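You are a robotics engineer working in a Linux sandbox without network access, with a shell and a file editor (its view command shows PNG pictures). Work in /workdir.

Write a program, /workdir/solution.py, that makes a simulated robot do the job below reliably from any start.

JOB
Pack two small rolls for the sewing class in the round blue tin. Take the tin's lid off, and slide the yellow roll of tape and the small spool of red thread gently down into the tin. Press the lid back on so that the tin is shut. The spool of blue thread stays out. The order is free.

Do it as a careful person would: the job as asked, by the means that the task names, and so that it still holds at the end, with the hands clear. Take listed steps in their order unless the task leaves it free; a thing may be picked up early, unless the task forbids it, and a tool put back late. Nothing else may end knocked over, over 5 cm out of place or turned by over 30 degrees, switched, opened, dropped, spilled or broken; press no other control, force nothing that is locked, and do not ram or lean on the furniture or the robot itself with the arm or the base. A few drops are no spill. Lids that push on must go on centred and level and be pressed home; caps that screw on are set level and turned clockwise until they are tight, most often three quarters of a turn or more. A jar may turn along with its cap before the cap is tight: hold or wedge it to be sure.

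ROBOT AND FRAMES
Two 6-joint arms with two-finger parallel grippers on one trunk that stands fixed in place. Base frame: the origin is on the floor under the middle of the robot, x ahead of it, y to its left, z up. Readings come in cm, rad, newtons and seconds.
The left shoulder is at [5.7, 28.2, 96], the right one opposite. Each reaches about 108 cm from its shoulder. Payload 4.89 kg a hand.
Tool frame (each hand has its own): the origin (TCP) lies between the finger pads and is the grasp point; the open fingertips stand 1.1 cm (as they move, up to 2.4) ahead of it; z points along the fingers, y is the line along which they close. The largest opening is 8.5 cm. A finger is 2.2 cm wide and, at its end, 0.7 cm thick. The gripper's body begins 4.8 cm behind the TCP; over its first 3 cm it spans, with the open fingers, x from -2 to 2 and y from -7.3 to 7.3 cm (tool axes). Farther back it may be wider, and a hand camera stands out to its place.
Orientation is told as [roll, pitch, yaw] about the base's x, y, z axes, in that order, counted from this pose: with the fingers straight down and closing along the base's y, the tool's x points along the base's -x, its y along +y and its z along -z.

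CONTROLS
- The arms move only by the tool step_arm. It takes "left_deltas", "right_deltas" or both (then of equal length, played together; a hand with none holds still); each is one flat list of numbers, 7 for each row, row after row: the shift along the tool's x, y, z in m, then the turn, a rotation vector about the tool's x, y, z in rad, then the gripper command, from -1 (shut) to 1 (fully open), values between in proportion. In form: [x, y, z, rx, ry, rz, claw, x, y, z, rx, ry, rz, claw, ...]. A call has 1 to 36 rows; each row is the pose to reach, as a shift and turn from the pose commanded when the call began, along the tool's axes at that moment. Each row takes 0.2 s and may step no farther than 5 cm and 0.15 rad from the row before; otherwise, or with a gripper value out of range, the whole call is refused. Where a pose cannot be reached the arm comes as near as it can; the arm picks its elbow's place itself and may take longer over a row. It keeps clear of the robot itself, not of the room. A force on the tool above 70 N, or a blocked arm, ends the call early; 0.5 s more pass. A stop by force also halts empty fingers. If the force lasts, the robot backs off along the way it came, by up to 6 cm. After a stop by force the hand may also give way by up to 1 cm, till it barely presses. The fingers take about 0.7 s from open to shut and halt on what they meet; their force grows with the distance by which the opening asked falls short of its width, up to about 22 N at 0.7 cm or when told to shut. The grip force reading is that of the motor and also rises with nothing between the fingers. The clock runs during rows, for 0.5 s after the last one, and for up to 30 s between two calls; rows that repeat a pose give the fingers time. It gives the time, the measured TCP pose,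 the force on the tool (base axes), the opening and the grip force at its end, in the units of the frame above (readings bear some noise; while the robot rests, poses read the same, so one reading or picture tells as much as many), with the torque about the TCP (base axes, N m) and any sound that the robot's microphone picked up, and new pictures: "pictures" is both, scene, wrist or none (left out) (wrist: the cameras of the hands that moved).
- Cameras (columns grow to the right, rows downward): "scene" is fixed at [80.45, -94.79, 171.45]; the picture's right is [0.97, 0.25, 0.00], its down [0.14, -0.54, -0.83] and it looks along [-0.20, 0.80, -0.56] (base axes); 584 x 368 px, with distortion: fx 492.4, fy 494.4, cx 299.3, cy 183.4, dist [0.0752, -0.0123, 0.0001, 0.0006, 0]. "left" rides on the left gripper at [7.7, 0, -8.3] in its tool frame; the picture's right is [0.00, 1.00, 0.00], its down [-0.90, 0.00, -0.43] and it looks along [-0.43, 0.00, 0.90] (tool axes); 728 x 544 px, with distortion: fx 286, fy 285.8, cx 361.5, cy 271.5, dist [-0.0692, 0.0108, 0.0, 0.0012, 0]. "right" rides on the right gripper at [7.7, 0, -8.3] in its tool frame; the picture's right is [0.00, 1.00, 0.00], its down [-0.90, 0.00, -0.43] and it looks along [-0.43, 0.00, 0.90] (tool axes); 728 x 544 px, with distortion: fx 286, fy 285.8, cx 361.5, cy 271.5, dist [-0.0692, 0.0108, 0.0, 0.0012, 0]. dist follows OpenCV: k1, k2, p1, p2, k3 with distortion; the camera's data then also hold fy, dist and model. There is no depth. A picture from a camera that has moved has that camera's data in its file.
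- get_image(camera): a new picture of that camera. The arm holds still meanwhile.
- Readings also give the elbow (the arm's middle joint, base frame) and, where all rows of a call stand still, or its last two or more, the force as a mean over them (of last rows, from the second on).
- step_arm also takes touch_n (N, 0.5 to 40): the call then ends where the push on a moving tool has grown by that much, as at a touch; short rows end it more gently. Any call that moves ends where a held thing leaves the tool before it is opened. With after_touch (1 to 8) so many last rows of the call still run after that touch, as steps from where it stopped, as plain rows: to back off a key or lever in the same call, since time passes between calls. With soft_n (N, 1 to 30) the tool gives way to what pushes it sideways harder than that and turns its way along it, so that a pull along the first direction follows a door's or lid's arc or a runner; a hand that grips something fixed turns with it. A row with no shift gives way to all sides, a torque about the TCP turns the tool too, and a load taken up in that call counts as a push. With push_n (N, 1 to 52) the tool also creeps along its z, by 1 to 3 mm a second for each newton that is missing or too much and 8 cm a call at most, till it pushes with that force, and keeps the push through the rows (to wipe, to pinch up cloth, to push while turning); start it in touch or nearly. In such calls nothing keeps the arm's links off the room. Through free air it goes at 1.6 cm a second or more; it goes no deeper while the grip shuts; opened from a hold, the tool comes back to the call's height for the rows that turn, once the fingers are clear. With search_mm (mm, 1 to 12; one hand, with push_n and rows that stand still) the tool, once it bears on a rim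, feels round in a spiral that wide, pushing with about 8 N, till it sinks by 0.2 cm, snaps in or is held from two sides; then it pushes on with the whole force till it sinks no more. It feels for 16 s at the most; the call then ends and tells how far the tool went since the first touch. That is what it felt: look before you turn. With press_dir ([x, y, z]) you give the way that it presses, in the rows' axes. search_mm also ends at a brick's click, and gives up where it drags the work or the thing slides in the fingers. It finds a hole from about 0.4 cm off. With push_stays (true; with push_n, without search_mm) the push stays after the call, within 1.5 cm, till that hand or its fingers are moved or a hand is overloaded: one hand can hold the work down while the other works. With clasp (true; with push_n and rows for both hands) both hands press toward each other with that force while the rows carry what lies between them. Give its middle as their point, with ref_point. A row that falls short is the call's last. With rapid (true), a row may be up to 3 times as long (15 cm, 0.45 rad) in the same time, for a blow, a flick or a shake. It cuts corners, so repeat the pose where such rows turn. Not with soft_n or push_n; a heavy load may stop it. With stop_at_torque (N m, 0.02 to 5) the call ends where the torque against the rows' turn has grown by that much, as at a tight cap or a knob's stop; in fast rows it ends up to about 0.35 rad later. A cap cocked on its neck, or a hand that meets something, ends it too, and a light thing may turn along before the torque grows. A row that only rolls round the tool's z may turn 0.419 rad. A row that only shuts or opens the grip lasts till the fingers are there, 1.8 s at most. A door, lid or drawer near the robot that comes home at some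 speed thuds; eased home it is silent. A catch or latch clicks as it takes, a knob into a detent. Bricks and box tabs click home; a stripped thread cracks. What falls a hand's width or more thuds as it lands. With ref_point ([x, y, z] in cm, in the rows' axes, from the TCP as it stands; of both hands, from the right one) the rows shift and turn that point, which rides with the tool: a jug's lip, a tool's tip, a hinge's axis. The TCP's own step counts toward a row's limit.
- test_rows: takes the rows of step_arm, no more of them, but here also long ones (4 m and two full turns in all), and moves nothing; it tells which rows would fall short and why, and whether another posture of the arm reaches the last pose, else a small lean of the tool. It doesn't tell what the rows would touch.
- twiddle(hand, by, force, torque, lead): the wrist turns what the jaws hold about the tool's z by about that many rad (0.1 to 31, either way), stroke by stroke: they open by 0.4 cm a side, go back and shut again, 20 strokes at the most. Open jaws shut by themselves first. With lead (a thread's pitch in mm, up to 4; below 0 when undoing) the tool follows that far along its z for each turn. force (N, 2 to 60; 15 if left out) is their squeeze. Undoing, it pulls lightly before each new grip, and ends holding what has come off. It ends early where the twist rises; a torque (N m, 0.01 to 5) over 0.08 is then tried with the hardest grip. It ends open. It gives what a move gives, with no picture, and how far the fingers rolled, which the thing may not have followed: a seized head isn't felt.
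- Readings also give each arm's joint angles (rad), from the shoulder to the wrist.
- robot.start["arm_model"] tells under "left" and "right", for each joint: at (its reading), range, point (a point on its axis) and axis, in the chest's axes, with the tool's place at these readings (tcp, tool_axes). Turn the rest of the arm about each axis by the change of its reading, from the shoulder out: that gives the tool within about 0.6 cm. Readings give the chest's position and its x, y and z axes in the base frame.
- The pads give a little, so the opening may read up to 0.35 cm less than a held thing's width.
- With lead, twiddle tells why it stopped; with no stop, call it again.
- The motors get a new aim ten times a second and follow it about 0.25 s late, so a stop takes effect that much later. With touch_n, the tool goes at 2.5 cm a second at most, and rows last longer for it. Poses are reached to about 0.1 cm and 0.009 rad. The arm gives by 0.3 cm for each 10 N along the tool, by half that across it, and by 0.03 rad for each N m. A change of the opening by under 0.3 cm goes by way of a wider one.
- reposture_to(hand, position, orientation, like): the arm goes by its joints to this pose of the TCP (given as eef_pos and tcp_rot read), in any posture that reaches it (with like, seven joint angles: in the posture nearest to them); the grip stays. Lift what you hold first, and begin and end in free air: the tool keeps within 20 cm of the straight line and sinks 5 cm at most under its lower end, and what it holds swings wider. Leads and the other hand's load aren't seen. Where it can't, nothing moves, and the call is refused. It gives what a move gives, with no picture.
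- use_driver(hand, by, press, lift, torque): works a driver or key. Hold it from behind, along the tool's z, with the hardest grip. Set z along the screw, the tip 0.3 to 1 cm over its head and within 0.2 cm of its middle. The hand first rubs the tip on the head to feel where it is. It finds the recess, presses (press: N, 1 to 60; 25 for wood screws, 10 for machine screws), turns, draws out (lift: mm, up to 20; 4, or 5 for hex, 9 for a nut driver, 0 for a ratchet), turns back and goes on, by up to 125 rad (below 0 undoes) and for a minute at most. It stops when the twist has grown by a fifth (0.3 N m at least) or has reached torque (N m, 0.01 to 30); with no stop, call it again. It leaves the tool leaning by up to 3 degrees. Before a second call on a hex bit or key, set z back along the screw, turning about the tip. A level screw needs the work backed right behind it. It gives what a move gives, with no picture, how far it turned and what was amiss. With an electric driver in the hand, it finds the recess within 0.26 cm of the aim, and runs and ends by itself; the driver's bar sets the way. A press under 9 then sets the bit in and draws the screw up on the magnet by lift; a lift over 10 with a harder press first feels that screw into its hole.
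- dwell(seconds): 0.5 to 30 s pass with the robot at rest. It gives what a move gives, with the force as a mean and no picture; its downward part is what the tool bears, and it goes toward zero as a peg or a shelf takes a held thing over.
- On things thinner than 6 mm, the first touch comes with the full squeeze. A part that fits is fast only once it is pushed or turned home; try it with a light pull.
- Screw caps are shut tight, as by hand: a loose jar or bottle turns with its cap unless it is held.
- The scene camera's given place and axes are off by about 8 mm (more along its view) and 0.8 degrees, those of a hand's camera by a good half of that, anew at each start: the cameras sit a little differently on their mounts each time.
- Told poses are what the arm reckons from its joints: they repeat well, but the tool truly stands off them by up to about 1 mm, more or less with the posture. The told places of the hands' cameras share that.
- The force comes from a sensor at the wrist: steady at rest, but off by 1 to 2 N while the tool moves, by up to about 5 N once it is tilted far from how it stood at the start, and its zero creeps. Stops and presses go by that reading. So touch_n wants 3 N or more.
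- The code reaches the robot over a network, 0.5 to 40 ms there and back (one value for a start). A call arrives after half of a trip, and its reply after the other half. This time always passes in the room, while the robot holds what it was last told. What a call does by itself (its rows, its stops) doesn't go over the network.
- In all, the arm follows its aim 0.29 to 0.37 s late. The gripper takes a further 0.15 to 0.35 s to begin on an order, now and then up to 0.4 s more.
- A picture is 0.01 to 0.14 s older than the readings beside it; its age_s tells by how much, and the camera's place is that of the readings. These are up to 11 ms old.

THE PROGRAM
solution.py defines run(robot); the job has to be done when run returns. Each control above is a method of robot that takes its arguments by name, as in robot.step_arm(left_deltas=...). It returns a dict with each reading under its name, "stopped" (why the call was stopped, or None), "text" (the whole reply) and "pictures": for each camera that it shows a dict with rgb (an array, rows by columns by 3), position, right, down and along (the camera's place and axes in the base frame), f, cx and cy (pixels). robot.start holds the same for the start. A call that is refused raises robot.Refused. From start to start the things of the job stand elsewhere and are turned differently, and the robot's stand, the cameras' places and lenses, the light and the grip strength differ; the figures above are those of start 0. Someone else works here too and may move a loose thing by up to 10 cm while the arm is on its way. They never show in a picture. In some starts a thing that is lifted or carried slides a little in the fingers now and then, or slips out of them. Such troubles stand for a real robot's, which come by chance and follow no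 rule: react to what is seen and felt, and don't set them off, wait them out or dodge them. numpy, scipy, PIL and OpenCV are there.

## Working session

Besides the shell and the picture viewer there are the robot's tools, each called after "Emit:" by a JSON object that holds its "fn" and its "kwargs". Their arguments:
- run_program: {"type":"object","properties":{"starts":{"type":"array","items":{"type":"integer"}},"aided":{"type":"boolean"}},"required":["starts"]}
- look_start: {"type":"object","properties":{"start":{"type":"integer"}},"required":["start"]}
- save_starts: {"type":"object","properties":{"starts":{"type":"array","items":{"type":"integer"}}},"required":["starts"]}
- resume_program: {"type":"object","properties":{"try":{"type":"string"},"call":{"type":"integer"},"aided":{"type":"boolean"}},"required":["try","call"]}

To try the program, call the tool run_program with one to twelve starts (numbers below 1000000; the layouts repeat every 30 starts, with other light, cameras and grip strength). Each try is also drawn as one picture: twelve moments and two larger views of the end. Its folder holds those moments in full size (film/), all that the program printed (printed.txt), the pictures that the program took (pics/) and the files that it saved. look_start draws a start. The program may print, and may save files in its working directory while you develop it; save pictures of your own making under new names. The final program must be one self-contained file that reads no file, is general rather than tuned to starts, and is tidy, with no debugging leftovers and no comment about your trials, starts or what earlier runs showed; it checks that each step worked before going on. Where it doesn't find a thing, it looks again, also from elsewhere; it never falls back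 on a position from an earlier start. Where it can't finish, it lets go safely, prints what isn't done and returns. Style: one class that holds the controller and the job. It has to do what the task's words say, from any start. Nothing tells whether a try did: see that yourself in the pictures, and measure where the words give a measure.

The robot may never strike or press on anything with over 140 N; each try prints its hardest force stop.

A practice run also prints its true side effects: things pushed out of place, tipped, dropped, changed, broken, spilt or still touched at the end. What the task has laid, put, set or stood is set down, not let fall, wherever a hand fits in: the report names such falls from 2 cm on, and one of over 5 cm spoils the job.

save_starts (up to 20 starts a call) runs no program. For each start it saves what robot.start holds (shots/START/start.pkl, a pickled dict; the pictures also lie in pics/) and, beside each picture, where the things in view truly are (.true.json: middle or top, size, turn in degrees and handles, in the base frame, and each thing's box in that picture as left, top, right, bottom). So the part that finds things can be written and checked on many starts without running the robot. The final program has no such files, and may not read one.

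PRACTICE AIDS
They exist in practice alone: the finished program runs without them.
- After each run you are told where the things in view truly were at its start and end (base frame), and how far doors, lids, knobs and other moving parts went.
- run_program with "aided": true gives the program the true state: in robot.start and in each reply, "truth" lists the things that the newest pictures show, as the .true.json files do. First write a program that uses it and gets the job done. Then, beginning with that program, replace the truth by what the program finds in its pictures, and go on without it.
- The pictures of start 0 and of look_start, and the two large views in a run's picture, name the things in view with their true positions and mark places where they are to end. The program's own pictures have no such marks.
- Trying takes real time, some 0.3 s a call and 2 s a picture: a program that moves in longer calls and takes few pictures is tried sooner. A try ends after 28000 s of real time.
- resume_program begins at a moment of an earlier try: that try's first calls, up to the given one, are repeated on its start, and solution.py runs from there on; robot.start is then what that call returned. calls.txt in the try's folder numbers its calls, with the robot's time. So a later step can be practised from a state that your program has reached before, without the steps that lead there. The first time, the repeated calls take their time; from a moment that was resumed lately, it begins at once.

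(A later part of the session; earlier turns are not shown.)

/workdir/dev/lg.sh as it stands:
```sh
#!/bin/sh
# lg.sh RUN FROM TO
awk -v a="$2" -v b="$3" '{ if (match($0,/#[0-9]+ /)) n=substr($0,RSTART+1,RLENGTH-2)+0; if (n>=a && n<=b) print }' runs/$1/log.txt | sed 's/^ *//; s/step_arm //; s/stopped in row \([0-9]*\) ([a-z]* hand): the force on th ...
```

```bash
cd /workdir && dev/lg.sh 011_start43 121 200 | cut -c1-200
```

```text
#121 pic left 
pick(red spool) -> True
lower_into_tin()
#122 pic right 
track_tin(right) -> 0.00
tin ERR [ 0.02 0.03 -0.16]
carry(None, 11.00)
#123 l 19 t 158.1 [66.58, -21.92, 105.32] [-0. -0.15 -0.52] F [0.4, -0.2, -0.6] w 2.72 
TRUE red spool [66.9, -22.1, 103.3] 0
carry() -> True
#124 pic left 
find_rim() -> True
tin ERR [ 0.06 0.06 -0.16]
spot(yellow tape) -> [ 67.06 -22.02 91.4 ] tilt 0.0 sup 0.69 rest True ERR [ 0.06 0.08 -0.2 ] truetilt 0
#125 l 2 t 159.5 [66.79, -21.83, 104.39] [-0. -0.15 -0.52] F [-0.1, -0.4, -0.4] w 2.72 
TRUE red spool [67.1, -22.0, 102.4] 0
set_down(90.19)
#126 l 20 t 164.1 [66.7, -21.86, 95.25] [-0. -0.15 -0.52] F [0.0, 0.1, -0.6] w 2.72 
TRUE red spool [67.1, -22.1, 93.0] 0
#127 l 14 t 165.8 [66.7, -21.87, 94.91] [-0. -0.15 -0.52] F [0.1, -0.5, 0.8] w 2.72 TOUCHh 
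TRUE red spool [67.1, -22.1, 92.7] 0
#128 pic left 
release()
#129 l 2 t 167.2 [66.7, -21.87, 94.91] [-0. -0.15 -0.52] F [-0.1, -0.2, -0.2] w 4.24 
#130 l 7 t 169.2 [66.25, -21.53, 102.76] [-0. -0.15 -0.52] F [0.2, -0.2, -0.4] w 4.24 
set_down() -> True
lower_into_tin() -> True
locate(red spool)
#131 l 5 t 170.8 [66.02, -21.0, 104.43] [-0.01 -0.3 -0.81] F [1.0, -0.3, 0.0] w 8.51 
#132 pic left 
spot(red spool) -> [ 67.09 -22.05 92.5 ] tilt 0.0 sup 0.82 rest True ERR [-0.01 0.05 -0.2 ] truetilt 0
#133 l 10 t 173.6 [65.72, -22.33, 103.81] [ 0. -0.3 0.19] F [-0.4, -0.6, -0.3] w 8.51 
#134 pic left 
spot(red spool) -> [ 67.11 -22. 92.49] tilt 0.0 sup 0.77 rest True ERR [ 0.01 0.1 -0.21] truetilt 0
locate(red spool) -> [ 67.07 -22.02 92.54] tilt 0.0 sup 0.80 rest True ERR [-0.03 0.08 -0.16] truetilt 0
find_open_tin(right)
#135 l 13 t 177.2 [52.21, 9.56, 116.1] [-0. -0.4 -0.7] F [1.0, 0.0, 0.3] w 8.51 
#136 pic left 
track_tin(left) -> 0.07
tin ERR [ 0.06 0.06 -0.16]
#137 r 6 t 179.1 [68.13, -23.8, 110.05] [-0. 0. 0.28] F [0.7, -0.4, -0.5] w 8.47 
#138 pic right 
find_rim() -> True
tin ERR [ 0.1 0. -0.16]
#139 pic left 
find_open_tin(right) -> view:right
spot(yellow tape) -> [ 67.1 -22.09 91.42] tilt 0.0 sup 0.95 rest True ERR [ 0.1 0.01 -0.18] truetilt 0
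spot(red spool) -> [ 67.15 -22.15 92.48] tilt 0.0 sup 0.89 rest True ERR [ 0.05 -0.05 -0.22] truetilt 0
shut_tin()
locate(lid)
#140 r 5 t 181.1 [75.91, -23.35, 102.35] [0.01 0. 0.26] F [0.3, -0.2, 0.2] w 8.47 
#141 pic right 
spot(lid) -> None
search(lid)
#142 pic scene 
#143 pic left 
#144 pic right 
spot(lid) -> [ 76.13 -41.16 90.59] tilt 0.0 sup 0.58 rest True ERR [-0.27 0.24 -1.11] truetilt 0
search(lid) -> True
#145 r 9 t 184.2 [78.2, -41.19, 102.43] [0. 0. 0.01] F [0.3, 0.0, -0.1] w 8.47 cpu 0.5
#146 pic right 
spot(lid) -> [ 76.5 -41.41 90.55] tilt 0.0 sup 0.90 rest True ERR [ 0.1 -0.01 -1.15] truetilt 0
locate(lid) -> [ 76.5 -41.41 90.55] tilt 0.0 sup 0.90 rest True ERR [ 0.1 -0.01 -1.15] truetilt 0
pick(lid)
plan_grasp(lid) -> [ 76.5 -41.41 94.18] z [-0. 0. -1.] y [ 0.26 0.97 -0. ] cost 0.20
#147 r 4 t 185.7 [76.45, -41.37, 99.69] [ 0. -0. -0.26] F [0.1, 0.0, 0.1] w 4.67 
#148 pic right 
refit(lid) -> [ 76.49 -41.41 90.53] tilt 0.0 sup 0.78 rest True ERR [ 0.09 -0.01 -1.17] truetilt 0
#149 r 13 t 189.0 [76.5, -41.44, 94.19] [ 0. -0. -0.27] F [0.3, 0.0, -0.2] w 4.67 
#150 pic right 
refit(lid) -> [ 76.49 -41.43 90.54] tilt 0.0 sup 0.86 rest True ERR [ 0.09 -0.03 -1.16] truetilt 0
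#151 r 2 t 190.6 [76.47, -41.45, 94.28] [ 0. -0. -0.27] F [-0.2, -0.5, 2.0] w 2.03 
#152 r 5 t 192.2 [76.48, -41.43, 96.59] [ 0. -0. -0.27] F [0.2, -0.2, -0.6] w 0.0 
#153 pic right 
release()
#154 r 2 t 193.9 [76.48, -41.43, 96.59] [ 0. -0. -0.27] F [0.2, -0.2, -0.4] w 3.48 
#155 r 6 t 195.7 [76.5, -41.42, 102.77] [ 0. -0. -0.27] F [0.3, 0.0, -0.5] w 3.48 
#156 dwell r 0 t 197.2 [76.5, -41.41, 102.75] [ 0. -0. -0.27] F [0.3, 0.0, -0.7] w 3.48 
#157 pic right 
#158 pic scene 
spot(lid) -> [ 76.46 -41.43 90.53] tilt 0.0 sup 0.79 rest True ERR [ 0.06 -0.03 -1.17] truetilt 0
pick(lid) -> False
locate(lid)
#159 r 4 t 198.9 [78.46, -41.41, 102.36] [0. 0. 0.01] F [-0.2, -0.4, 0.0] w 8.51 
#160 pic right 
spot(lid) -> [ 76.45 -41.42 90.54] tilt 0.0 sup 0.89 rest True ERR [ 0.05 -0.02 -1.16] truetilt 0
locate(lid) -> [ 76.45 -41.42 90.54] tilt 0.0 sup 0.89 rest True ERR [ 0.05 -0.02 -1.16] truetilt 0
pick(lid)
plan_grasp(lid) -> [ 76.45 -41.42 94.17] z [-0. 0. -1.] y [-0.26 0.97 0. ] cost 0.25
#161 r 4 t 200.4 [76.48, -41.43, 99.7] [-0. 0. 0.27] F [0.1, -0.5, 0.2] w 4.71 
#162 pic right 
refit(lid) -> [ 76.46 -41.42 90.5 ] tilt 0.0 sup 0.86 rest True ERR [ 0.06 -0.02 -1.2 ] truetilt 0
#163 r 13 t 203.7 [76.5, -41.45, 94.13] [-0. 0. 0.26] F [0.4, -0.2, 0.1] w 4.71 
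#164 pic right 
refit(lid) -> [ 76.46 -41.45 90.56] tilt 0.0 sup 0.87 rest True ERR [ 0.06 -0.05 -1.14] truetilt 0
#165 r 2 t 205.3 [76.49, -41.4, 94.29] [-0. 0. 0.26] F [0.1, -0.5, 3.2] w 2.13 
TRUE lid [76.3, -41.4, 91.7] 0
#166 r 5 t 207.0 [76.47, -41.39, 96.48] [-0. 0. 0.26] F [0.2, -0.1, -1.5] w 2.13 
TRUE lid [76.3, -41.4, 93.9] 0
#167 pic right 
refit(lid) -> [ 76.44 -41.43 92.75] tilt 0.1 sup 0.73 rest False ERR [ 0.14 -0.03 -1.15] truetilt 0
pick(lid) -> True
press_lid_on()
#168 pic left 
track_tin(left) -> 0.04
tin ERR [ 0.1 0. -0.16]
carry(None, 4.20)
#169 r 13 t 209.4 [72.05, -34.09, 105.47] [-0. 0. 0.26] F [0.9, -1.6, -0.2] w 0.0 stopped in row 9 (right hand): the held thing left the tool; the comma 
TRUE lid [76.5, -41.9, 91.7] 0
release()
#170 r 2 t 211.0 [72.15, -34.14, 105.55] [-0. 0. 0.26] F [0.1, -0.3, -0.3] w 3.48 
#171 r 4 t 212.4 [72.12, -34.05, 109.07] [-0. 0. 0.26] F [0.1, -0.6, -0.3] w 3.48 
#172 dwell r 0 t 213.9 [72.12, -34.05, 109.06] [-0. 0. 0.26] F [0.5, -0.6, -0.3] w 3.48 
#173 pic right 
#174 pic scene 
spot(lid) -> [ 76.48 -41.88 90.54] tilt 0.0 sup 0.90 rest True ERR [-0.02 0.02 -1.16] truetilt 0
carry() -> False
press_lid_on() -> False
locate(lid)
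#175 r 5 t 215.6 [78.5, -41.98, 102.31] [-0. -0. 0.01] F [0.0, 0.2, -0.4] w 8.51 
#176 pic right 
spot(lid) -> [ 76.54 -41.91 90.54] tilt 0.0 sup 0.95 rest True ERR [ 0.04 -0.01 -1.16] truetilt 0
locate(lid) -> [ 76.54 -41.91 90.54] tilt 0.0 sup 0.95 rest True ERR [ 0.04 -0.01 -1.16] truetilt 0
pick(lid)
plan_grasp(lid) -> [ 76.54 -41.91 94.18] z [-0. -0. -1.] y [ 0.26 0.97 -0. ] cost 0.20
#177 r 4 t 217.1 [76.58, -41.87, 99.74] [ 0. 0. -0.26] F [0.3, 0.1, 0.0] w 4.71 
#178 pic right 
refit(lid) -> [ 76.53 -41.92 90.54] tilt 0.0 sup 0.92 rest True ERR [ 0.03 -0.02 -1.16] truetilt 0
#179 r 13 t 220.4 [76.48, -41.88, 94.17] [ 0. 0. -0.26] F [0.0, -0.6, 0.4] w 4.71 
#180 pic right 
refit(lid) -> [ 76.58 -41.98 90.54] tilt 0.0 sup 0.89 rest True ERR [ 0.08 -0.08 -1.16] truetilt 0
#181 r 2 t 222.1 [76.49, -41.89, 94.26] [ 0. 0. -0.26] F [0.7, -0.5, 2.3] w 2.07 
#182 r 5 t 223.7 [76.47, -41.89, 96.54] [ 0. 0. -0.26] F [0.1, -0.3, -1.7] w 2.07 
TRUE lid [76.4, -41.9, 94.0] 0
#183 pic right 
refit(lid) -> [ 76.56 -41.93 92.82] tilt 0.2 sup 0.74 rest False ERR [ 0.16 -0.03 -1.18] truetilt 0
pick(lid) -> True
press_lid_on()
#184 pic left 
track_tin(left) -> 0.03
tin ERR [ 0.1 0. -0.16]
carry(None, 4.20)
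#185 r 12 t 225.6 [73.95, -37.69, 105.28] [ 0. 0.01 -0.26] F [0.8, -1.5, -2.5] w 0.0 stopped in row 7 (right hand): the held thing left the tool; the comma 
TRUE lid [76.4, -41.7, 91.7] 0
release()
#186 r 2 t 227.2 [73.87, -37.59, 105.55] [ 0. 0. -0.26] F [0.3, -0.6, -0.7] w 3.48 
#187 r 4 t 228.6 [73.85, -37.6, 109.09] [ 0. 0. -0.26] F [0.1, -0.3, -0.7] w 3.48 
#188 dwell r 0 t 230.2 [73.86, -37.6, 109.08] [ 0. 0. -0.26] F [0.0, -0.2, -0.6] w 3.48 
#189 pic right 
#190 pic scene 
spot(lid) -> [ 76.48 -41.68 90.54] tilt 0.0 sup 0.84 rest True ERR [ 0.08 0.02 -1.16] truetilt 0
carry() -> False
press_lid_on() -> False
locate(lid)
#191 r 4 t 231.7 [78.49, -41.68, 102.33] [-0. -0. 0.] F [-0.1, -0.5, -0.2] w 8.51 
#192 pic right 
spot(lid) -> [ 76.53 -41.72 90.55] tilt 0.0 sup 0.92 rest True ERR [ 0.13 -0.02 -1.15] truetilt 0
locate(lid) -> [ 76.53 -41.72 90.55] tilt 0.0 sup 0.92 rest True ERR [ 0.13 -0.02 -1.15] truetilt 0
pick(lid)
plan_grasp(lid) -> [ 76.53 -41.72 94.18] z [-0. -0. -1.] y [ 0.26 0.97 -0. ] cost 0.20
#193 r 4 t 233.2 [76.55, -41.7, 99.72] [-0. 0. -0.26] F [0.3, -0.1, -0.2] w 4.71 
#194 pic right 
refit(lid) -> [ 76.55 -41.72 90.51] tilt 0.0 sup 0.85 rest True ERR [ 0.15 -0.02 -1.19] truetilt 0
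#195 r 13 t 236.4 [76.59, -41.7, 94.15] [ 0.01 0. -0.26] F [0.2, -0.5, -0.1] w 4.71 
#196 pic right 
refit(lid) -> [ 76.58 -41.73 90.56] tilt 0.0 sup 0.87 rest True ERR [ 0.18 -0.03 -1.14] truetilt 0
#197 r 2 t 238.1 [76.57, -41.74, 94.31] [ 0. 0. -0.26] F [-0.4, -0.2, 3.0] w 1.99 
#198 r 5 t 239.7 [76.55, -41.72, 96.56] [ 0. 0. -0.26] F [0.4, -0.3, -2.0] w 1.99 
TRUE lid [76.4, -41.7, 94.0] 0
#199 pic right 
refit(lid) -> [ 76.52 -41.74 92.82] tilt 0.3 sup 0.71 rest False ERR [ 0.12 -0.04 -1.18] truetilt 0
pick(lid) -> True
press_lid_on()
#200 pic left 
TRUE lid [76.4, -41.7, 93.9] 0 est err [ 0.12 -0.04 -1.08]
track_tin(left) -> 0.02
tin ERR [ 0.1 0. -0.16]
carry(None, 4.20)
```

```bash
cd /workdir && dev/lg.sh 011_start36 98 180 | cut -c1-190
```

```text
#98 r 2 t 147.9 [72.79, -38.0, 94.28] [-0. -0.01 -0.27] F [0.6, -0.6, 1.6] w 2.05 
TRUE lid [72.8, -38.0, 91.7] 0
#99 r 5 t 149.6 [72.84, -37.98, 96.6] [-0.01 -0.01 -0.26] F [0.3, -0.2, -1.8] w 2.05 
TRUE lid [72.8, -38.0, 94.0] 0
#100 pic right 
refit(lid) -> [ 72.82 -38.07 92.94] tilt 0.2 sup 0.79 rest False ERR [ 0.02 -0.07 -1.06] truetilt 0
pick(lid) -> True
press_lid_on()
#101 pic left 
track_tin(left) -> 0.02
tin ERR [-0.02 -0.07 -0.14]
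carry(None, 4.20)
#102 r 20 t 151.8 [72.87, -24.27, 96.99] [-0.01 -0. -0.26] F [0.3, 0.2, -0.7] w 0.0 stopped in row 8 (right hand): the held thing left the tool; the comma 
TRUE lid [72.8, -37.1, 91.7] 0
release()
#103 r 2 t 153.4 [72.82, -24.4, 97.06] [-0.01 -0.01 -0.26] F [0.2, 0.2, -0.4] w 3.49 
#104 r 6 t 155.3 [72.81, -24.34, 102.78] [-0.01 -0.01 -0.26] F [0.5, -0.1, -0.4] w 3.49 
#105 dwell r 0 t 156.8 [72.81, -24.34, 102.78] [-0.01 -0.01 -0.26] F [0.7, -0.2, -0.7] w 3.49 
#106 pic right 
#107 pic scene 
spot(lid) -> [ 72.82 -37.09 90.54] tilt 0.0 sup 0.83 rest True ERR [ 0.02 0.01 -1.16] truetilt 0
carry() -> False
press_lid_on() -> False
locate(lid)
#108 r 6 t 158.9 [74.78, -36.93, 102.37] [0. 0. 0.07] F [0.4, -0.1, -0.9] w 8.53 
#109 pic right 
spot(lid) -> [ 72.84 -37.1 90.61] tilt 0.0 sup 0.98 rest True ERR [ 0.04 0. -1.09] truetilt 0
locate(lid) -> [ 72.84 -37.1 90.61] tilt 0.0 sup 0.98 rest True ERR [ 0.04 0. -1.09] truetilt 0
pick(lid)
plan_grasp(lid) -> [ 72.84 -37.1 94.25] z [ 0. 0. -1.] y [-0. 1. 0.] cost 0.21
#110 r 2 t 160.1 [72.88, -37.12, 99.79] [-0. -0. 0.01] F [0.2, -0.1, -0.5] w 4.72 
#111 pic right 
refit(lid) -> [ 72.85 -37.11 90.61] tilt 0.0 sup 0.98 rest True ERR [ 0.05 -0.01 -1.09] truetilt 0
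#112 r 13 t 163.4 [72.88, -37.08, 94.2] [-0. -0. -0.] F [0.1, 0.0, -0.3] w 4.72 
#113 pic right 
refit(lid) -> [ 72.91 -37.13 90.59] tilt 0.0 sup 0.98 rest True ERR [ 0.11 -0.03 -1.11] truetilt 0
#114 r 2 t 165.2 [72.86, -37.07, 94.24] [ 0. -0. -0.] F [-0.1, 0.8, 1.2] w 2.12 
#115 r 5 t 166.8 [72.88, -37.1, 96.63] [-0. -0. -0.] F [0.1, -0.2, -1.7] w 2.12 
TRUE lid [72.8, -37.1, 94.0] 0
#116 pic right 
refit(lid) -> [ 72.87 -37.18 92.94] tilt 0.2 sup 0.78 rest False ERR [ 0.07 -0.08 -1.06] truetilt 0
pick(lid) -> True
press_lid_on()
#117 pic left 
track_tin(left) -> 0.03
tin ERR [-0.02 -0.07 -0.14]
carry(None, 4.20)
#118 r 20 t 171.6 [73.02, 4.99, 105.67] [ 0. 0. -0.] F [0.3, 0.1, -1.7] w 2.12 
TRUE lid [73.0, 5.0, 103.1] 0
carry() -> True
#119 pic left 
track_tin(left) -> 0.03
tin ERR [-0.02 -0.07 -0.14]
#120 pic right 
refit(lid) -> [ 73.01 4.92 102.02] tilt 0.3 sup 0.79 rest False ERR [ 0.01 -0.08 -1.08] truetilt 0
#121 r 5 t 173.5 [73.03, 4.98, 103.95] [-0.01 0. -0. ] F [0.3, 0.2, -1.4] w 2.12 
TRUE lid [73.0, 5.0, 101.4] 1
#122 pic right 
refit(lid) -> [ 73.03 4.88 100.3 ] tilt 0.3 sup 0.76 rest False ERR [ 0.03 -0.12 -1.1 ] truetilt 1
#123 r 3 t 174.8 [73.0, 5.08, 103.34] [ 0. 0. -0.] F [0.0, 0.3, -1.3] w 2.12 
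TRUE lid [72.9, 5.1, 100.8] 0
#124 r 25 t 178.9 [73.03, 4.98, 101.38] [ 0. 0. -0.] F [0.6, -0.4, -2.3] w 2.12 stopped in row 18 (right hand): the force on the tool changed by as mu snap 
TRUE lid [73.0, 5.0, 98.8] 0
TRUE red spool [73.1, 7.2, 92.7] 0
#125 pic right 
refit(lid) -> [73.02 4.91 97.7 ] tilt 0.2 sup 0.76 rest False ERR [ 0.02 -0.09 -1.1 ] truetilt 0
#126 r 12 t 182.0 [73.11, 4.97, 101.3] [ 0. -0.01 -0. ] F [-0.2, 0.0, -1.4] w 2.12 stopped in row 12 (right hand): the force on the tool changed by as mu pop 
TRUE lid [73.1, 5.0, 98.7] 0
TRUE red spool [73.2, 7.2, 92.7] 0
#127 pic right 
refit(lid) -> [73.1 4.9 97.65] tilt 0.3 sup 0.77 rest False ERR [-0. -0.1 -1.05] truetilt 0
#128 r 6 t 184.0 [73.1, 5.0, 103.79] [ 0. -0.01 -0. ] F [0.2, 0.6, -1.9] w 2.12 
TRUE lid [73.1, 5.0, 101.2] 0
#129 pic right 
refit(lid) -> [ 73.1 4.95 100.14] tilt 0.2 sup 0.78 rest False ERR [ 0. -0.05 -1.06] truetilt 0
carry(None, 4.20)
#130 r 4 t 185.5 [72.98, 5.01, 105.55] [ 0. -0.01 -0. ] F [0.2, -0.1, -1.8] w 2.12 
TRUE lid [73.0, 5.0, 103.0] 0
carry() -> True
#131 pic left 
track_tin(left) -> 0.02
tin ERR [-0.02 -0.07 -0.14]
#132 pic right 
refit(lid) -> [ 73. 4.93 101.92] tilt 0.3 sup 0.79 rest False ERR [-0. -0.07 -1.08] truetilt 0
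#133 r 5 t 187.3 [73.07, 5.12, 103.95] [-0.01 -0.01 -0. ] F [0.2, 0.1, -1.4] w 2.12 
TRUE lid [73.0, 5.1, 101.4] 0
#134 pic right 
refit(lid) -> [ 73.08 5.03 100.31] tilt 0.3 sup 0.79 rest False ERR [ 0.08 -0.07 -1.09] truetilt 0
#135 r 3 t 188.7 [73.06, 5.05, 103.32] [ 0.01 -0. -0. ] F [0.1, 0.0, -1.3] w 2.12 
TRUE lid [73.0, 5.1, 100.7] 0
#136 r 25 t 192.9 [73.07, 4.99, 101.5] [ 0.01 -0. -0. ] F [-0.7, -1.2, 0.4] w 2.05 stopped in row 19 (right hand): the force on the tool changed by as mu snap 
TRUE lid [73.0, 5.0, 98.8] 0
#137 pic right 
refit(lid) -> [73.07 4.92 97.72] tilt 0.3 sup 0.78 rest False ERR [ 0.07 -0.08 -1.08] truetilt 0
#138 r 13 t 196.1 [73.15, 4.99, 101.43] [ 0.01 -0.01 -0. ] F [0.1, 0.0, -0.7] w 2.05 stopped in row 13 (right hand): the force on the tool changed by as mu pop 
TRUE tin [73.1, 5.0, 94.2] 0
TRUE lid [73.1, 5.0, 98.7] 0
TRUE yellow tape [73.1, 7.3, 91.6] 0
#139 pic right 
refit(lid) -> [73.17 4.92 97.63] tilt 0.4 sup 0.77 rest False ERR [ 0.07 -0.08 -1.07] truetilt 0
#140 r 6 t 198.0 [73.14, 5.02, 103.91] [ 0.01 -0.01 -0. ] F [0.1, 0.2, -1.9] w 2.05 
TRUE lid [73.1, 5.0, 101.2] 0
#141 pic right 
refit(lid) -> [ 73.17 4.97 100.14] tilt 0.2 sup 0.79 rest False ERR [ 0.07 -0.03 -1.06] truetilt 0
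carry(None, 4.20)
#142 r 4 t 199.5 [72.93, 4.95, 105.71] [ 0.01 -0.01 -0. ] F [0.4, 0.1, -2.3] w 2.05 
TRUE lid [72.9, 5.0, 103.0] 0
carry() -> True
#143 pic left 
track_tin(left) -> 0.09
tin ERR [-0.12 -0.07 -0.14]
#144 pic right 
refit(lid) -> [ 72.95 4.93 101.92] tilt 0.2 sup 0.79 rest False ERR [ 0.05 -0.07 -1.08] truetilt 0
#145 r 5 t 201.3 [73.22, 5.16, 104.12] [ 0.01 -0. -0. ] F [0.1, 0.0, -1.2] w 2.05 
TRUE lid [73.2, 5.2, 101.4] 0
#146 pic right 
refit(lid) -> [ 73.21 5.11 100.32] tilt 0.3 sup 0.78 rest False ERR [ 0.01 -0.09 -1.08] truetilt 0
#147 r 3 t 202.7 [73.26, 5.19, 103.38] [ 0. 0. -0.] F [-0.2, -0.2, -1.8] w 2.05 
TRUE lid [73.2, 5.2, 100.7] 1
#148 r 24 t 206.7 [73.2, 5.13, 101.48] [ 0.01 -0.01 -0. ] F [-0.3, -1.1, -2.4] w 2.05 stopped in row 17 (right hand): the force on the tool changed by as mu snap 
TRUE tin [73.2, 5.1, 94.2] 0
TRUE lid [73.2, 5.1, 98.8] 0
TRUE yellow tape [73.2, 7.5, 91.6] 0
TRUE red spool [73.3, 7.4, 92.7] 0
#149 pic right 
refit(lid) -> [73.21 5.05 97.72] tilt 0.3 sup 0.77 rest False ERR [ 0.01 -0.05 -1.08] truetilt 0
#150 r 11 t 209.7 [73.3, 5.17, 101.42] [ 0.01 -0.01 -0. ] F [-0.4, -0.2, -0.8] w 2.05 stopped in row 11 (right hand): the force on the tool changed by as mu pop 
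TRUE tin [73.2, 5.2, 94.2] 0
TRUE lid [73.3, 5.2, 98.7] 0
#151 pic right 
refit(lid) -> [73.29 5.1 97.65] tilt 0.5 sup 0.77 rest False ERR [-0.01 -0.1 -1.05] truetilt 0
#152 r 6 t 211.6 [73.29, 5.17, 103.92] [ 0.01 -0.01 -0. ] F [0.2, -0.2, -2.0] w 2.05 
TRUE lid [73.2, 5.2, 101.2] 0
#153 pic right 
refit(lid) -> [ 73.29 5.12 100.14] tilt 0.3 sup 0.78 rest False ERR [ 0.09 -0.08 -1.06] truetilt 0
carry(None, 4.20)
#154 r 4 t 213.2 [73.0, 5.0, 105.75] [ 0.01 -0. -0. ] F [0.1, -0.1, -1.7] w 2.05 
TRUE lid [72.9, 5.0, 103.0] 0
carry() -> True
#155 pic left 
track_tin(left) -> 0.28
tin ERR [-0.04 -0.05 -0.14]
#156 pic right 
refit(lid) -> [ 72.99 4.9 101.95] tilt 0.2 sup 0.78 rest False ERR [ 0.09 -0.1 -1.05] truetilt 0
#157 r 5 t 215.0 [73.49, 5.41, 104.08] [ 0.01 -0. 0. ] F [0.1, 0.3, -0.8] w 2.05 
TRUE lid [73.4, 5.4, 101.4] 0
#158 pic right 
refit(lid) -> [ 73.48 5.35 100.28] tilt 0.2 sup 0.77 rest False ERR [ 0.08 -0.05 -1.12] truetilt 0
#159 r 3 t 216.3 [73.58, 5.4, 103.42] [ 0.01 -0.01 -0. ] F [-0.2, 0.0, -1.5] w 2.05 
TRUE lid [73.5, 5.4, 100.7] 0
#160 r 24 t 219.8 [73.56, 5.37, 102.17] [ 0. -0.02 0. ] F [0.4, 0.4, 0.9] w 2.05 stopped in row 15 (right hand): the force on the tool changed by as mu 
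TRUE lid [73.4, 5.3, 99.5] 5
#161 pic right 
refit(lid) -> [73.4 5.21 98.41] tilt 4.4 sup 0.81 rest False ERR [-0. -0.09 -1.09] truetilt 5
#162 r 6 t 221.7 [73.55, 5.46, 104.7] [ 0.01 -0.01 0. ] F [0.4, 0.2, -2.2] w 2.05 
TRUE lid [73.4, 5.5, 102.0] 5
#163 pic right 
TRUE lid [73.4, 5.4, 102.0] 5 est err [-0.04 -0.06 -1.06]
refit(lid) -> [ 73.4 5.35 100.95] tilt 4.3 sup 0.81 rest False ERR [-0. -0.05 -1.05] truetilt 5
carry(None, 4.20)
#164 r 4 t 223.2 [73.09, 5.12, 105.64] [ 0.04 -0.07 -0. ] F [0.2, 0.0, -1.7] w 2.05 
TRUE lid [73.2, 5.2, 103.0] 1
carry() -> True
#165 pic left 
track_tin(left) -> 0.01
tin ERR [-0.04 -0.05 -0.14]
#166 pic right 
refit(lid) -> [ 73.19 5.09 101.89] tilt 0.5 sup 0.81 rest False ERR [-0.01 -0.11 -1.11] truetilt 1
#167 r 5 t 225.0 [73.33, 5.27, 104.04] [ 0.04 -0.08 -0. ] F [0.3, -0.4, -1.7] w 2.05 
TRUE lid [73.4, 5.3, 101.4] 0
#168 pic right 
refit(lid) -> [ 73.43 5.24 100.28] tilt 0.3 sup 0.82 rest False ERR [ 0.03 -0.06 -1.12] truetilt 0
#169 r 3 t 226.4 [73.34, 5.29, 103.37] [ 0.05 -0.08 -0. ] F [-0.2, 0.1, -1.8] w 2.05 
TRUE lid [73.4, 5.4, 100.7] 0
#170 r 24 t 230.4 [73.27, 5.23, 101.46] [ 0.05 -0.08 -0. ] F [-0.2, -0.7, -0.9] w 2.05 stopped in row 18 (right hand): the force on the tool changed by as mu snap 
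TRUE tin [73.3, 5.3, 94.2] 0
TRUE lid [73.3, 5.3, 98.8] 0
TRUE yellow tape [73.3, 7.6, 91.6] 0
TRUE red spool [73.4, 7.5, 92.7] 0
#171 pic right 
refit(lid) -> [73.36 5.24 97.73] tilt 0.3 sup 0.82 rest False ERR [ 0.06 -0.06 -1.07] truetilt 0
#172 r 11 t 233.3 [73.34, 5.27, 101.48] [ 0.05 -0.08 -0. ] F [-2.6, -0.3, 0.0] w 2.05 stopped in row 11 (right hand): the force on the tool changed by as mu 
TRUE tin [73.4, 5.4, 94.2] 0
TRUE lid [73.4, 5.4, 98.8] 0
TRUE yellow tape [73.4, 7.7, 91.6] 0
TRUE red spool [73.5, 7.6, 92.7] 0
#173 pic right 
refit(lid) -> [73.43 5.27 97.72] tilt 0.4 sup 0.81 rest False ERR [ 0.03 -0.13 -1.08] truetilt 0
release()
#174 r 2 t 234.9 [73.34, 5.29, 101.44] [ 0.05 -0.08 -0. ] F [0.3, -0.3, -0.1] w 3.53 
#175 r 4 t 236.3 [73.01, 5.07, 104.89] [ 0.05 -0.08 -0. ] F [0.4, 0.1, -0.8] w 3.53 
press_lid_on() -> True
locate(lid)
#176 r 8 t 238.6 [73.72, 5.48, 109.8] [-0. -0.14 0.61] F [0.0, -0.2, -0.9] w 8.53 
#177 pic right 
spot(lid) -> [73.39 5.29 97.73] tilt 0.0 sup 0.97 rest True ERR [-0.01 -0.11 -1.07] truetilt 0
locate(lid) -> [73.39 5.29 97.73] tilt 0.0 sup 0.97 rest True ERR [-0.01 -0.11 -1.07] truetilt 0
let_go_safely()
#178 r 14 t 242.1 [59.15, -28.82, 116.08] [ 0. -0.4 0.7] F [-0.9, -0.2, -1.9] w 8.53 
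```

```bash
cd /workdir && for d in runs/008_* runs/009_* runs/010_* runs/011_*; do echo -n "$(basename $d): "; grep -E '^#' $d/log.txt | grep -oE '(snap|pop) *$' | tr -d ' ' | tr '\n' ' '; echo; done; cat dev/wrap.py | head -80; ls runs/011_start36 | grep -v pkl
```

```text
008_start0: 
008_start1: 
008_start10: 
008_start13: 
008_start14: 
008_start15: 
008_start3: 
008_start5: 
008_start8: 
008_start9: 
009_start11: 
009_start12: 
009_start16: 
009_start17: 
009_start18: 
009_start3: 
009_start6: 
009_start7: 
010_start17: 
010_start18: 
010_start19: 
010_start30: 
010_start31: 
010_start32: 
010_start34: 
010_start35: 
011_start33: 
011_start36: 
011_start37: 
011_start38: 
011_start39: 
011_start40: 
011_start41: 
011_start42: 
011_start43: 
011_start44: 
011_start45: 
011_start46: 


# ======== practice wrapper
import time, pickle, traceback, builtins
LOG = open('log.txt', 'w')
np.set_printoptions(precision=2, suppress=True, linewidth=170)
TN = {TIN: 'clip tin', LID: 'lid', TAPE: 'masking tape', SPOOL: 'red thread spool', BLUE_SPOOL: 'blue thread spool'}
D = Record(depth=0, truth={}, last={}, calls=0, pics=0, P=None, cpu=time.process_time(), maxcpu=0, events=[])
def log(*a): builtins.print('  ' * D.depth + ' '.join(str(x) for x in a), file=LOG, flush=True)
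def upd(o):
    for x in o.get('truth') or []:
        if 'centre' in x: D.truth[x['name']] = x
    for n, tn in TN.items():
        t = D.truth.get(tn)
        if t:
            now = np.r_[t['centre'], t['tilt'] / 10]
            if n not in D.last or norm(now - D.last[n]) > 0.05:
                held = D.P and D.P.load and D.P.load.name == n
                log('      TRUE', n, t['centre'], t['tilt'], *(['est err', D.P.load_pose().centre - t['centre']] if held and 'time_s' not in o else []))
                D.last[n] = now
class Spy:
    def __init__(s, robot): s.r = robot; s.start = robot.start; s.Refused = robot.Refused; upd(robot.start)
    def __getattr__(s, name):
        def call(**kw):
            cpu = time.process_time() - D.cpu; D.maxcpu = max(D.maxcpu, cpu)
            if name == 'step_arm': kw = inject(s, kw)
            o = getattr(s.r, name)(**kw); D.calls += 1
            if name == 'get_image':
                D.pics += 1
                pickle.dump(dict(pic=o['pictures'][kw['camera']], cam=kw['camera'], truth={**D.truth, **{x['name']: x for x in o.get('truth') or [] if 'centre' in x}},
                                 mounts=D.P.mounts, table=D.P.table, poses={n: (p.centre, p.axis) for n, p in D.P.poses.items()}, load=D.P.load and vars(D.P.load),
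                                 state={k: v for k, v in D.P.state.items() if k not in ('pictures', 'truth')}), open(f'p{D.calls:03d}.pkl', 'wb'))
                log(f'#{D.calls} pic', kw['camera'], f'cpu {cpu:.1f}' if cpu > .5 else '')
            else:
                h = 'left' if 'left_deltas' in kw else 'right'
                log(f'#{D.calls}', name, h[0], len(kw.get(h + '_deltas', [])) // 7, 't', o['time_s'], o[h + '_eef_pos'], np.array(o[h + '_tcp_rot']), 'F', o[h + '_force'], 'w', o[h + '_width'],
                    (o['stopped'] or '')[:70], o.get('heard') or '', f'cpu {cpu:.1f}' if cpu > .5 else '')
            upd(o); D.cpu = time.process_time()
            return o
        return call
def inject(s, kw): return kw
def fmt(v, name=None):
    if isinstance(v, Record):
        if hasattr(v, 'image'): return 'view:' + v.camera
        if hasattr(v, 'centre'):
            t = D.truth.get(TN.get(name))
            return (f"{v.centre} tilt {np.degrees(np.arccos(min(1, abs(v.axis[2])))):.1f} sup {getattr(v, 'support', 0):.2f} rest {getattr(v, 'resting', '-')}"
                    + (f" ERR {v.centre - t['centre']} truetilt {t['tilt']}" if t else ''))
        if hasattr(v, 'position'): return f"{v.position} z {v.rotation[:, 2]} y {v.rotation[:, 1]} cost {v.cost:.2f}"
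    if isinstance(v, list): return '[' + ','.join(fmt(x) for x in v) + ']'
    if isinstance(v, float): return f'{v:.2f}'
    return str(v)
def traced(name, quiet=False):
    f = getattr(TinPacker, name)
    def g(self, *a, **k):
        head = f"{name}({', '.join([fmt(x) for x in a] + [f'{n}={fmt(x)}' for n, x in k.items()])})"
        if not quiet: log(head)
        D.depth += not quiet
        try: r = f(self, *a, **k)
        finally: D.depth -= not quiet
        if quiet or r is not None: log(f"{name}({a[0] if a and isinstance(a[0], str) else ''})", '->', fmt(r, a[0] if a and isinstance(a[0], str) else None))
        if name in ('calibrate', 'find_rim', 'track_tin') and 'clip tin' in D.truth:
            log('   tin ERR', self.poses[TIN].centre - D.truth['clip tin']['centre'])
        if name in ('pick', 'lower_into_tin', 'press_lid_on', 'set_down', 'search') and (not r or name == 'search'): D.events.append(f"{name}{'-' + a[0].split()[-1] if a and isinstance(a[0], str) else ''}@{D.calls}")
        return r
    setattr(TinPacker, name, g)
for n in 'prepare open_tin fill_tin pack shut_tin let_go_safely pick carry set_down lay_on_table lower_into_tin press_lid_on circle_tin calibrate search locate find_open_tin release nudge'.split():
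    if hasattr(TinPacker, n): traced(n)
for n in 'spot refit plan_grasp free_place find_rim track_tin'.split(): traced(n, True)
def run(robot):
    t0 = time.process_time()
    D.P = TinPacker(Spy(robot))
    try: D.P.run()
    except Exception:
        log(traceback.format_exc()); builtins.print(traceback.format_exc()[-500:])
    builtins.print(f"calls {D.calls} pics {D.pics} t {D.P.state['time_s']} cpu {time.process_time() - t0:.0f} max {D.maxcpu:.1f}", *D.events)
calls.txt
film
film.png
log.txt
pics
printed.txt
solution.py
```

```bash
cd /workdir && dev/lg.sh 011_start41 18 125 | grep -v TRUE | cut -c1-170 | head -190
```

```text
#18 pic right 
#19 r 13 t 35.6 [71.84, -3.74, 110.26] [ 0. -0.25 -0.68] F [0.2, -0.7, -0.4] w 8.52 
#20 pic right 
calibrate(right, [namespace(view=namespace(camera='right', image=array([[[0.97, 0.84, 0.29],
[0.98, 0.84, 0.3 ],
[0.97, 0.83, 0.31],
...,
[0.53, 0.5 , 0.48],
[0.54, 0.51, 0.48],
[0.54, 0.51, 0.48]],

[[0.96, 0.82, 0.3 ],
[0.96, 0.82, 0.3 ],
[0.92, 0.79, 0.29],
...,
[0.53, 0.5 , 0.48],
[0.53, 0.5 , 0.48],
[0.53, 0.51, 0.48]],

[[0.91, 0.78, 0.3 ],
[0.88, 0.74, 0.27],
[0.81, 0.69, 0.24],
...,
[0.53, 0.5 , 0.48],
[0.53, 0.5 , 0.48],
[0.53, 0.51, 0.48]],

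...,

[[0.15, 0.16, 0.16],
[0.16, 0.16, 0.16],
[0.16, 0.16, 0.16],
...,
[0.19, 0.2 , 0.2 ],
[0.22, 0.23, 0.23],
[0.23, 0.24, 0.24]],

[[0.16, 0.16, 0.16],
[0.17, 0.16, 0.17],
[0.17, 0.16, 0.17],
...,
[0.16, 0.16, 0.16],
[0.21, 0.22, 0.22],
[0.23, 0.24, 0.24]],

[[0.17, 0.17, 0.17],
[0.17, 0.17, 0.17],
[0.17, 0.17, 0.17],
...,
[0.13, 0.14, 0.14],
[0.19, 0.2 , 0.2 ],
[0.22, 0.23, 0.23]]], shape=(544, 728, 3), dtype=float32), hsv=array([[[ 47.79, 0.7 , 0.97],
[ 47.54, 0.69, 0.98],
[ 47.3 , 0.68, 0.97],
...,
[ 26.54, 0.1 , 0.53],
[ 26.92, 0.1 , 0.54],
[ 29.26, 0.1 , 0.54]],

[[ 47.51, 0.69, 0.96],
[ 47.35, 0.68, 0.96],
[ 47.25, 0.68, 0.92],
...,
[ 26.01, 0.1 , 0.53],
[ 27.34, 0.1 , 0.53],
[ 29.58, 0.1 , 0.53]],

[[ 46.8 , 0.67, 0.91],
[ 46.75, 0.69, 0.88],
[ 46.83, 0.71, 0.81],
...,
[ 25.37, 0.1 , 0.53],
[ 27.87, 0.1 , 0.53],
[ 29.68, 0.11, 0.53]],

...,

[[193.53, 0.02, 0.16],
[254.65, 0.03, 0.16],
[281.02, 0.04, 0.16],
...,
[166.34, 0.03, 0.2 ],
[180.84, 0.04, 0.23],
[181.76, 0.04, 0.24]],

[[217.5 , 0.01, 0.16],
[268.37, 0.02, 0.17],
[313.55, 0.02, 0.17],
...,
[149.35, 0.03, 0.16],
[182.38, 0.04, 0.22],
[189.28, 0.03, 0.24]],

[[262.18, 0.03, 0.17],
[262.5 , 0.03, 0.17],
[327.92, 0. , 0.17],
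...,
[138.23, 0.03, 0.14],
[168.7 , 0.04, 0.2 ],
[172.08, 0.03, 0.23]]], shape=(544, 728, 3), dtype=float32), origin=array([ 57.95, -13.22, 117.13]), axes=array([[-0.49, 0.87, -0. ],
[ 0.51, 0.29, 0.81],
[ 0.71, 0.39, -0.59]]), matrix=array([[286. , 0. , 361.5],
[ 0. , 285.8, 271.5],
[ 0. , 0. , 1. ]]), dist=array([-0.07, 0.01, 0. , 0. , 0. ])), outline=array([[ 0.91, 0.02, -0.41],
[ 0.92, 0.1 , -0.39],
[ 0.91, 0.18, -0.37],
[ 0.9 , 0.26, -0.34],
[ 0.89, 0.34, -0.32],
[ 0.86, 0.42, -0.29],
[ 0.83, 0.49, -0.26],
[ 0.79, 0.57, -0.23],
[ 0.74, 0.64, -0.21],
[ 0.69, 0.7 , -0.18],
[ 0.63, 0.76, -0.15],
[ 0.57, 0.81, -0.13],
[ 0.49, 0.86, -0.1 ],
[ 0.42, 0.9 , -0.08],
[ 0.34, 0.94, -0.07],
[ 0.26, 0.97, -0.05],
[ 0.17, 0.98, -0.04],
[ 0.09, 1. , -0.03],
[ 0. , 1. , -0.03],
[-0.09, 1. , -0.03],
[-0.17, 0.98, -0.03],
[-0.26, 0.97, -0.04],
[-0.34, 0.94, -0.05],
[-0.42, 0.91, -0.07],
[-0.5 , 0.86, -0.08],
[-0.57, 0.82, -0.1 ],
[-0.63, 0.76, -0.13],
[-0.69, 0.7 , -0.15],
[-0.75, 0.64, -0.17],
[-0.8 , 0.57, -0.2 ],
[-0.84, 0.5 , -0.22],
[-0.87, 0.42, -0.25],
[-0.9 , 0.34, -0.28],
[-0.92, 0.26, -0.3 ],
[-0.93, 0.18, -0.33],
[-0.93, 0.1 , -0.35],
[-0.93, 0.02, -0.37],
[-0.92, -0.06, -0.39],
[-0.9 , -0.14, -0.41],
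[-0.88, -0.22, -0.43],
[-0.85, -0.29, -0.45],
[-0.81, -0.36, -0.46],
[-0.77, -0.43, -0.48],
[-0.28, -0.74, -0.61],
[ 0.21, -0.75, -0.63],
[ 0.75, -0.41, -0.51],
[ 0.79, -0.35, -0.5 ],
[ 0.83, -0.28, -0.49],
[ 0.86, -0.21, -0.47],
[ 0.88, -0.14, -0.45],
[ 0.9 , -0.06, -0.43]]), area=42763.0, ray=array([ 0.02, -0.32, 0.95]), size=np.float64(0.3994653596687748)),namespace(view=namespace(camera='right', image=array([[[0.35,
[0.35, 0.68, 0.65],
[0.34, 0.68, 0.65],
...,
[0.47, 0.46, 0.44],
[0.47, 0.46, 0.44],
[0.47, 0.46, 0.44]],

[[0.34, 0.68, 0.65],
[0.34, 0.68, 0.65],
[0.34, 0.67, 0.65],
...,
[0.47, 0.46, 0.44],
[0.47, 0.46, 0.43],
[0.47, 0.46, 0.44]],

[[0.34, 0.68, 0.65],
[0.34, 0.68, 0.65],
[0.34, 0.68, 0.65],
...,
[0.46, 0.45, 0.43],
[0.46, 0.45, 0.43],
[0.46, 0.45, 0.43]],

...,

[[0.18, 0.19, 0.18],
[0.19, 0.19, 0.18],
[0.19, 0.19, 0.18],
...,
[0.12, 0.13, 0.12],
[0.13, 0.14, 0.13],
[0.14, 0.14, 0.14]],

[[0.19, 0.19, 0.18],
[0.18, 0.19, 0.18],
[0.19, 0.18, 0.18],
```

```bash
cd /workdir && sed -i "s/        if hasattr(v, 'image'): return 'view:' + v.camera/        if hasattr(v, 'image'): return 'view:' + v.camera\n        if hasattr(v, 'outline'): return 'blob'/" dev/wrap.py && cat dev/lg.sh && for d in runs/008_* runs/009_* runs/010_* runs/011_*; do echo -n "$(basename $d|cut -c2-3,10-): "; grep -E '^ *#' $d/log.txt | grep -oE '(snap|pop)' | cut -c1 | tr -d '\n'; echo -n '; '; done; echo; grep -hE 'snap|pop' runs/011_start36/log.txt | sed 's/.*w [0-9.]* //' | cut -c1-300 | head -4; grep -E '^ *(spot|locate|pick|search|find_rim|refit).*->' runs/011_start41/log.txt | grep -v refit | cut -c1-150
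```

```text
#!/bin/sh
# lg.sh RUN FROM TO
awk -v a="$2" -v b="$3" '{ if (match($0,/#[0-9]+ /)) n=substr($0,RSTART+1,RLENGTH-2)+0; if (n>=a && n<=b) print }' runs/$1/log.txt | sed 's/^ *//; s/step_arm //; s/stopped in row \([0-9]*\) ([a-z]* hand): the force on the tool changed.*muc/TOUCH/; s/  */ /g' | cut -c1-170
080: ps; 081: ps; 0810: ps; 0813: ps; 0814: ps; 0815: ps; 083: ps; 085: ps; 088: ps; 089: ps; 0911: ps; 0912: psps; 0916: ps; 0917: p; 0918: p; 093: psps; 096: ps; 097: ps; 1017: p; 1018: p; 1019: ps; 1030: ps; 1031: ps; 1032: ps; 1034: ps; 1035: p; 1133: ps; 1136: pspspsps; 1137: ps; 1138: ps; 1139: ps; 1140: ps; 1141: ps; 1142: ps; 1143: psps; 1144: ps; 1145: ps; 1146: ps; 
 pop 
(right hand): the force on the tool changed by as mu snap 
(right hand): the force on the tool changed by as mu pop 
(right hand): the force on the tool changed by as mu snap 
  spot(yellow tape) -> [ 69.12 -37.35  90.91] tilt 0.0 sup 0.99 rest True ERR [ 0.02  0.05 -0.29] truetilt 0
  spot(red spool) -> [60.91 19.4  91.98] tilt 0.0 sup 0.97 rest True ERR [-0.09  0.   -0.32] truetilt 0
  spot(blue spool) -> [69.95 24.96 91.97] tilt 0.0 sup 0.97 rest True ERR [-0.05 -0.04 -0.33] truetilt 0
    spot(lid) -> [72.91 -4.87 97.56] tilt 0.0 sup 0.96 rest True ERR [-0.09  0.13 -1.24] truetilt 0
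  locate(lid) -> [72.91 -4.87 97.56] tilt 0.0 sup 0.96 rest True ERR [-0.09  0.13 -1.24] truetilt 0
  pick(lid) -> True
    spot(lid) -> [ 73.04 -58.01  90.45] tilt 0.0 sup 0.98 rest True ERR [-0.06  0.09 -1.25] truetilt 0
  locate(lid) -> [ 73.04 -58.01  90.45] tilt 0.0 sup 0.98 rest True ERR [-0.06  0.09 -1.25] truetilt 0
    find_rim() -> True
      spot(yellow tape) -> [ 69.08 -37.28  90.91] tilt 0.0 sup 0.96 rest True ERR [-0.02  0.12 -0.29] truetilt 0
    locate(yellow tape) -> [ 69.08 -37.28  90.91] tilt 0.0 sup 0.96 rest True ERR [-0.02  0.12 -0.29] truetilt 0
    pick(yellow tape) -> True
      find_rim() -> True
      spot(yellow tape) -> [73.52 -2.58 91.31] tilt 0.0 sup 0.99 rest True ERR [-0.08  0.12 -0.29] truetilt 0
    locate(yellow tape) -> [73.52 -2.58 91.31] tilt 0.0 sup 0.99 rest True ERR [-0.08  0.12 -0.29] truetilt 0
      spot(red spool) -> [61.05 19.33 92.  ] tilt 0.0 sup 0.97 rest True ERR [ 0.05 -0.07 -0.3 ] truetilt 0
    locate(red spool) -> [61.05 19.33 92.  ] tilt 0.0 sup 0.97 rest True ERR [ 0.05 -0.07 -0.3 ] truetilt 0
    pick(red spool) -> True
      find_rim() -> True
      spot(yellow tape) -> [73.56 -2.76 91.3 ] tilt 0.0 sup 0.76 rest True ERR [-0.04 -0.06 -0.3 ] truetilt 0
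      spot(red spool) -> [73.72 -2.91 92.39] tilt 0.0 sup 0.84 rest True ERR [ 0.12 -0.11 -0.31] truetilt 0
      spot(red spool) -> [73.72 -2.85 92.39] tilt 0.0 sup 0.81 rest True ERR [ 0.12 -0.05 -0.31] truetilt 0
    locate(red spool) -> [73.69 -2.88 92.45] tilt 0.0 sup 0.82 rest True ERR [ 0.09 -0.08 -0.25] truetilt 0
    find_rim() -> True
  spot(yellow tape) -> [73.52 -2.58 91.31] tilt 0.0 sup 0.85 rest True ERR [-0.08  0.12 -0.29] truetilt 0
  spot(red spool) -> None
    spot(red spool) -> [73.73 -2.9  92.38] tilt 0.0 sup 0.83 rest True ERR [ 0.13 -0.1  -0.32] truetilt 0
    spot(red spool) -> [73.75 -2.87 92.39] tilt 0.0 sup 0.79 rest True ERR [ 0.15 -0.07 -0.31] truetilt 0
  locate(red spool) -> [73.73 -2.88 92.41] tilt 0.0 sup 0.81 rest True ERR [ 0.13 -0.08 -0.29] truetilt 0
    spot(lid) -> [ 73.01 -57.98  90.45] tilt 0.0 sup 0.98 rest True ERR [-0.09  0.12 -1.25] truetilt 0
  locate(lid) -> [ 73.01 -57.98  90.45] tilt 0.0 sup 0.98 rest True ERR [-0.09  0.12 -1.25] truetilt 0
  pick(lid) -> True
    spot(lid) -> [72.92 -4.82 97.56] tilt 0.0 sup 0.98 rest True ERR [-0.08  0.18 -1.24] truetilt 0
  locate(lid) -> [72.92 -4.82 97.56] tilt 0.0 sup 0.98 rest True ERR [-0.08  0.18 -1.24] truetilt 0
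```

```bash
cd /workdir && cat dev/u.py dev/ed.py dev/mk.sh dev/inj.py dev/plan.py; ls shots | tr '\n' ' '
```

```text
import pickle,glob,json,time,re,numpy as np,cv2,sys
from main import *
import main
np.set_printoptions(precision=2,suppress=True,linewidth=170)
TN = {TIN: 'clip tin', LID: 'lid', TAPE: 'masking tape', SPOOL: 'red thread spool', BLUE_SPOOL: 'blue thread spool'}
S0=pickle.load(open('shots/0/start.pkl','rb'))
BARE={}
def ld(f):
    """controller state at a saved picture"""
    if not f.endswith('.pkl'):
        r,n=f.split(':'); f=f'runs/{r}/p{int(n):03d}.pkl'
    d=pickle.load(open(f,'rb')); P=TinPacker(Record(start=S0))
    P.mounts=d['mounts']; P.table=d['table']; P.state=d['state']
    P.poses={n:Record(centre=c,axis=a,resting=True) for n,(c,a) in d['poses'].items()}
    P.load=d['load'] and Record(**d['load'])
    run=f.rsplit('/',1)[0]
    if run not in BARE:
        V=[pickle.load(open(g,'rb')) for g in sorted(glob.glob(run+'/p*.pkl'))[:11]]
        Q=TinPacker(Record(start=S0)); Q.mounts=V[10]['mounts']; Q.table=V[10]['table']; Q.map_table([Q.as_view(x['cam'],x['pic']) for x in (V[4],V[9])]); BARE[run]=Q.bare
    P.bare=BARE[run]
    T={n:d['truth'][t] for n,t in TN.items() if t in d['truth']}
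    return P,P.as_view(d['cam'],d['pic']),T,d['pic']['rgb']
def crop(P,v,rgb,c,r,size=240):
    px=P.project(v,np.array([c]))[0]; h=r*v.matrix[0,0]/((c-v.origin)@v.axes[2])
    M=np.array([[size/2/h,0,size/2-px[0]*size/2/h],[0,size/2/h,size/2-px[1]*size/2/h]])
    return cv2.warpAffine(np.ascontiguousarray(rgb[...,::-1]),M,(size,size),flags=cv2.INTER_CUBIC),M
def sheet(ims,cols,out):
    while len(ims)%cols: ims.append(ims[0]*0)
    cv2.imwrite(out,np.vstack([np.hstack(ims[i:i+cols]) for i in range(0,len(ims),cols)]))
class Ed:
    def __init__(s, f='/workdir/dev/main.py'): s.f=f; s.s=open(f).read()
    def rep(s, a, b, n=1):
        assert s.s.count(a) >= 1, ('missing', a)
        assert n != 1 or s.s.count(a) == 1, ('many', a)
        s.s = s.s.replace(a, b); return s
    def fn(s, name, text):
        import re
        m = re.search(r'(    @staticmethod\n)?    def %s\(' % name, s.s); assert m, name
        e = re.compile(r'\n\n(?=    (def |@|# ---)|\ndef )').search(s.s, m.end())
        s.s = s.s[:m.start()] + (text.strip('\n') + s.s[e.start():] if text else s.s[e.start()+2:]); return s
    def save(s): open(s.f,'w').write(s.s)
#!/bin/sh
cd /workdir && cat dev/main.py dev/wrap.py "$@" > solution.py && python3 -m py_compile solution.py && echo built
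# ---- fault injection
import os
INJ = Record(plan=None, on=False)
_carry = TinPacker.carry
def carry(self, *a, **k):
    INJ.on = True
    try: return _carry(self, *a, **k)
    finally: INJ.on = False
TinPacker.carry = carry
def inject(s, kw):
    P = D.P
    if INJ.plan is None:
        INJ.plan = plan(np.random.default_rng(int(np.sum(s.start['pictures']['scene']['rgb'])))); log('PLAN', INJ.plan)
    if not (INJ.on and P.load): return kw
    phase = {LID: 'on' if P.packed else 'off', TAPE: 'tape', SPOOL: 'spool'}[P.load.name]
    if phase not in INJ.plan: return kw
    key = P.load.hand + '_deltas'; rows = np.reshape(kw[key], (-1, 7)); p, R = P.tool(P.load.hand)
    dist = [norm((p + R @ r[:3] * 100 + R @ P.turn(r[3:6]) @ P.load.centre - P.poses[TIN].centre) * FLAT) for r in rows]
    k = int(np.argmin(np.abs(np.array(dist) - INJ.plan.pop(phase))))
    rows = np.vstack([rows[:k + 1], rows[[k, k, k]]]); rows[k:, 6] = (P.load.width + 1.2) / 4.25 - 1
    s.r.step_arm(**{key: rows.ravel().tolist()}); s.r.dwell(seconds=1.5); upd(s.r.get_image(camera='scene'));  upd(s.r.get_image(camera=P.load.hand)); D.calls += 4
    t = D.truth.get(TN[P.load.name]) or dict(centre=0, tilt='?')
    D.events.append(f"DROP-{phase}@{D.calls}:{dist[k]:.0f}->{np.round(t['centre'] - P.poses[TIN].centre * FLAT)}/{t['tilt']}"); log(D.events[-1])
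    return {key: [0, 0, 0, 0, 0, 0, -1.0]}
def plan(r): return dict(off=r.uniform(1, 17), tape=r.uniform(4, 15), spool=r.uniform(3, 16), on=r.uniform(1, 17))
0 1 10 11 12 13 14 15 16 17 18 19 2 3 4 5 6 7 8 9 
```

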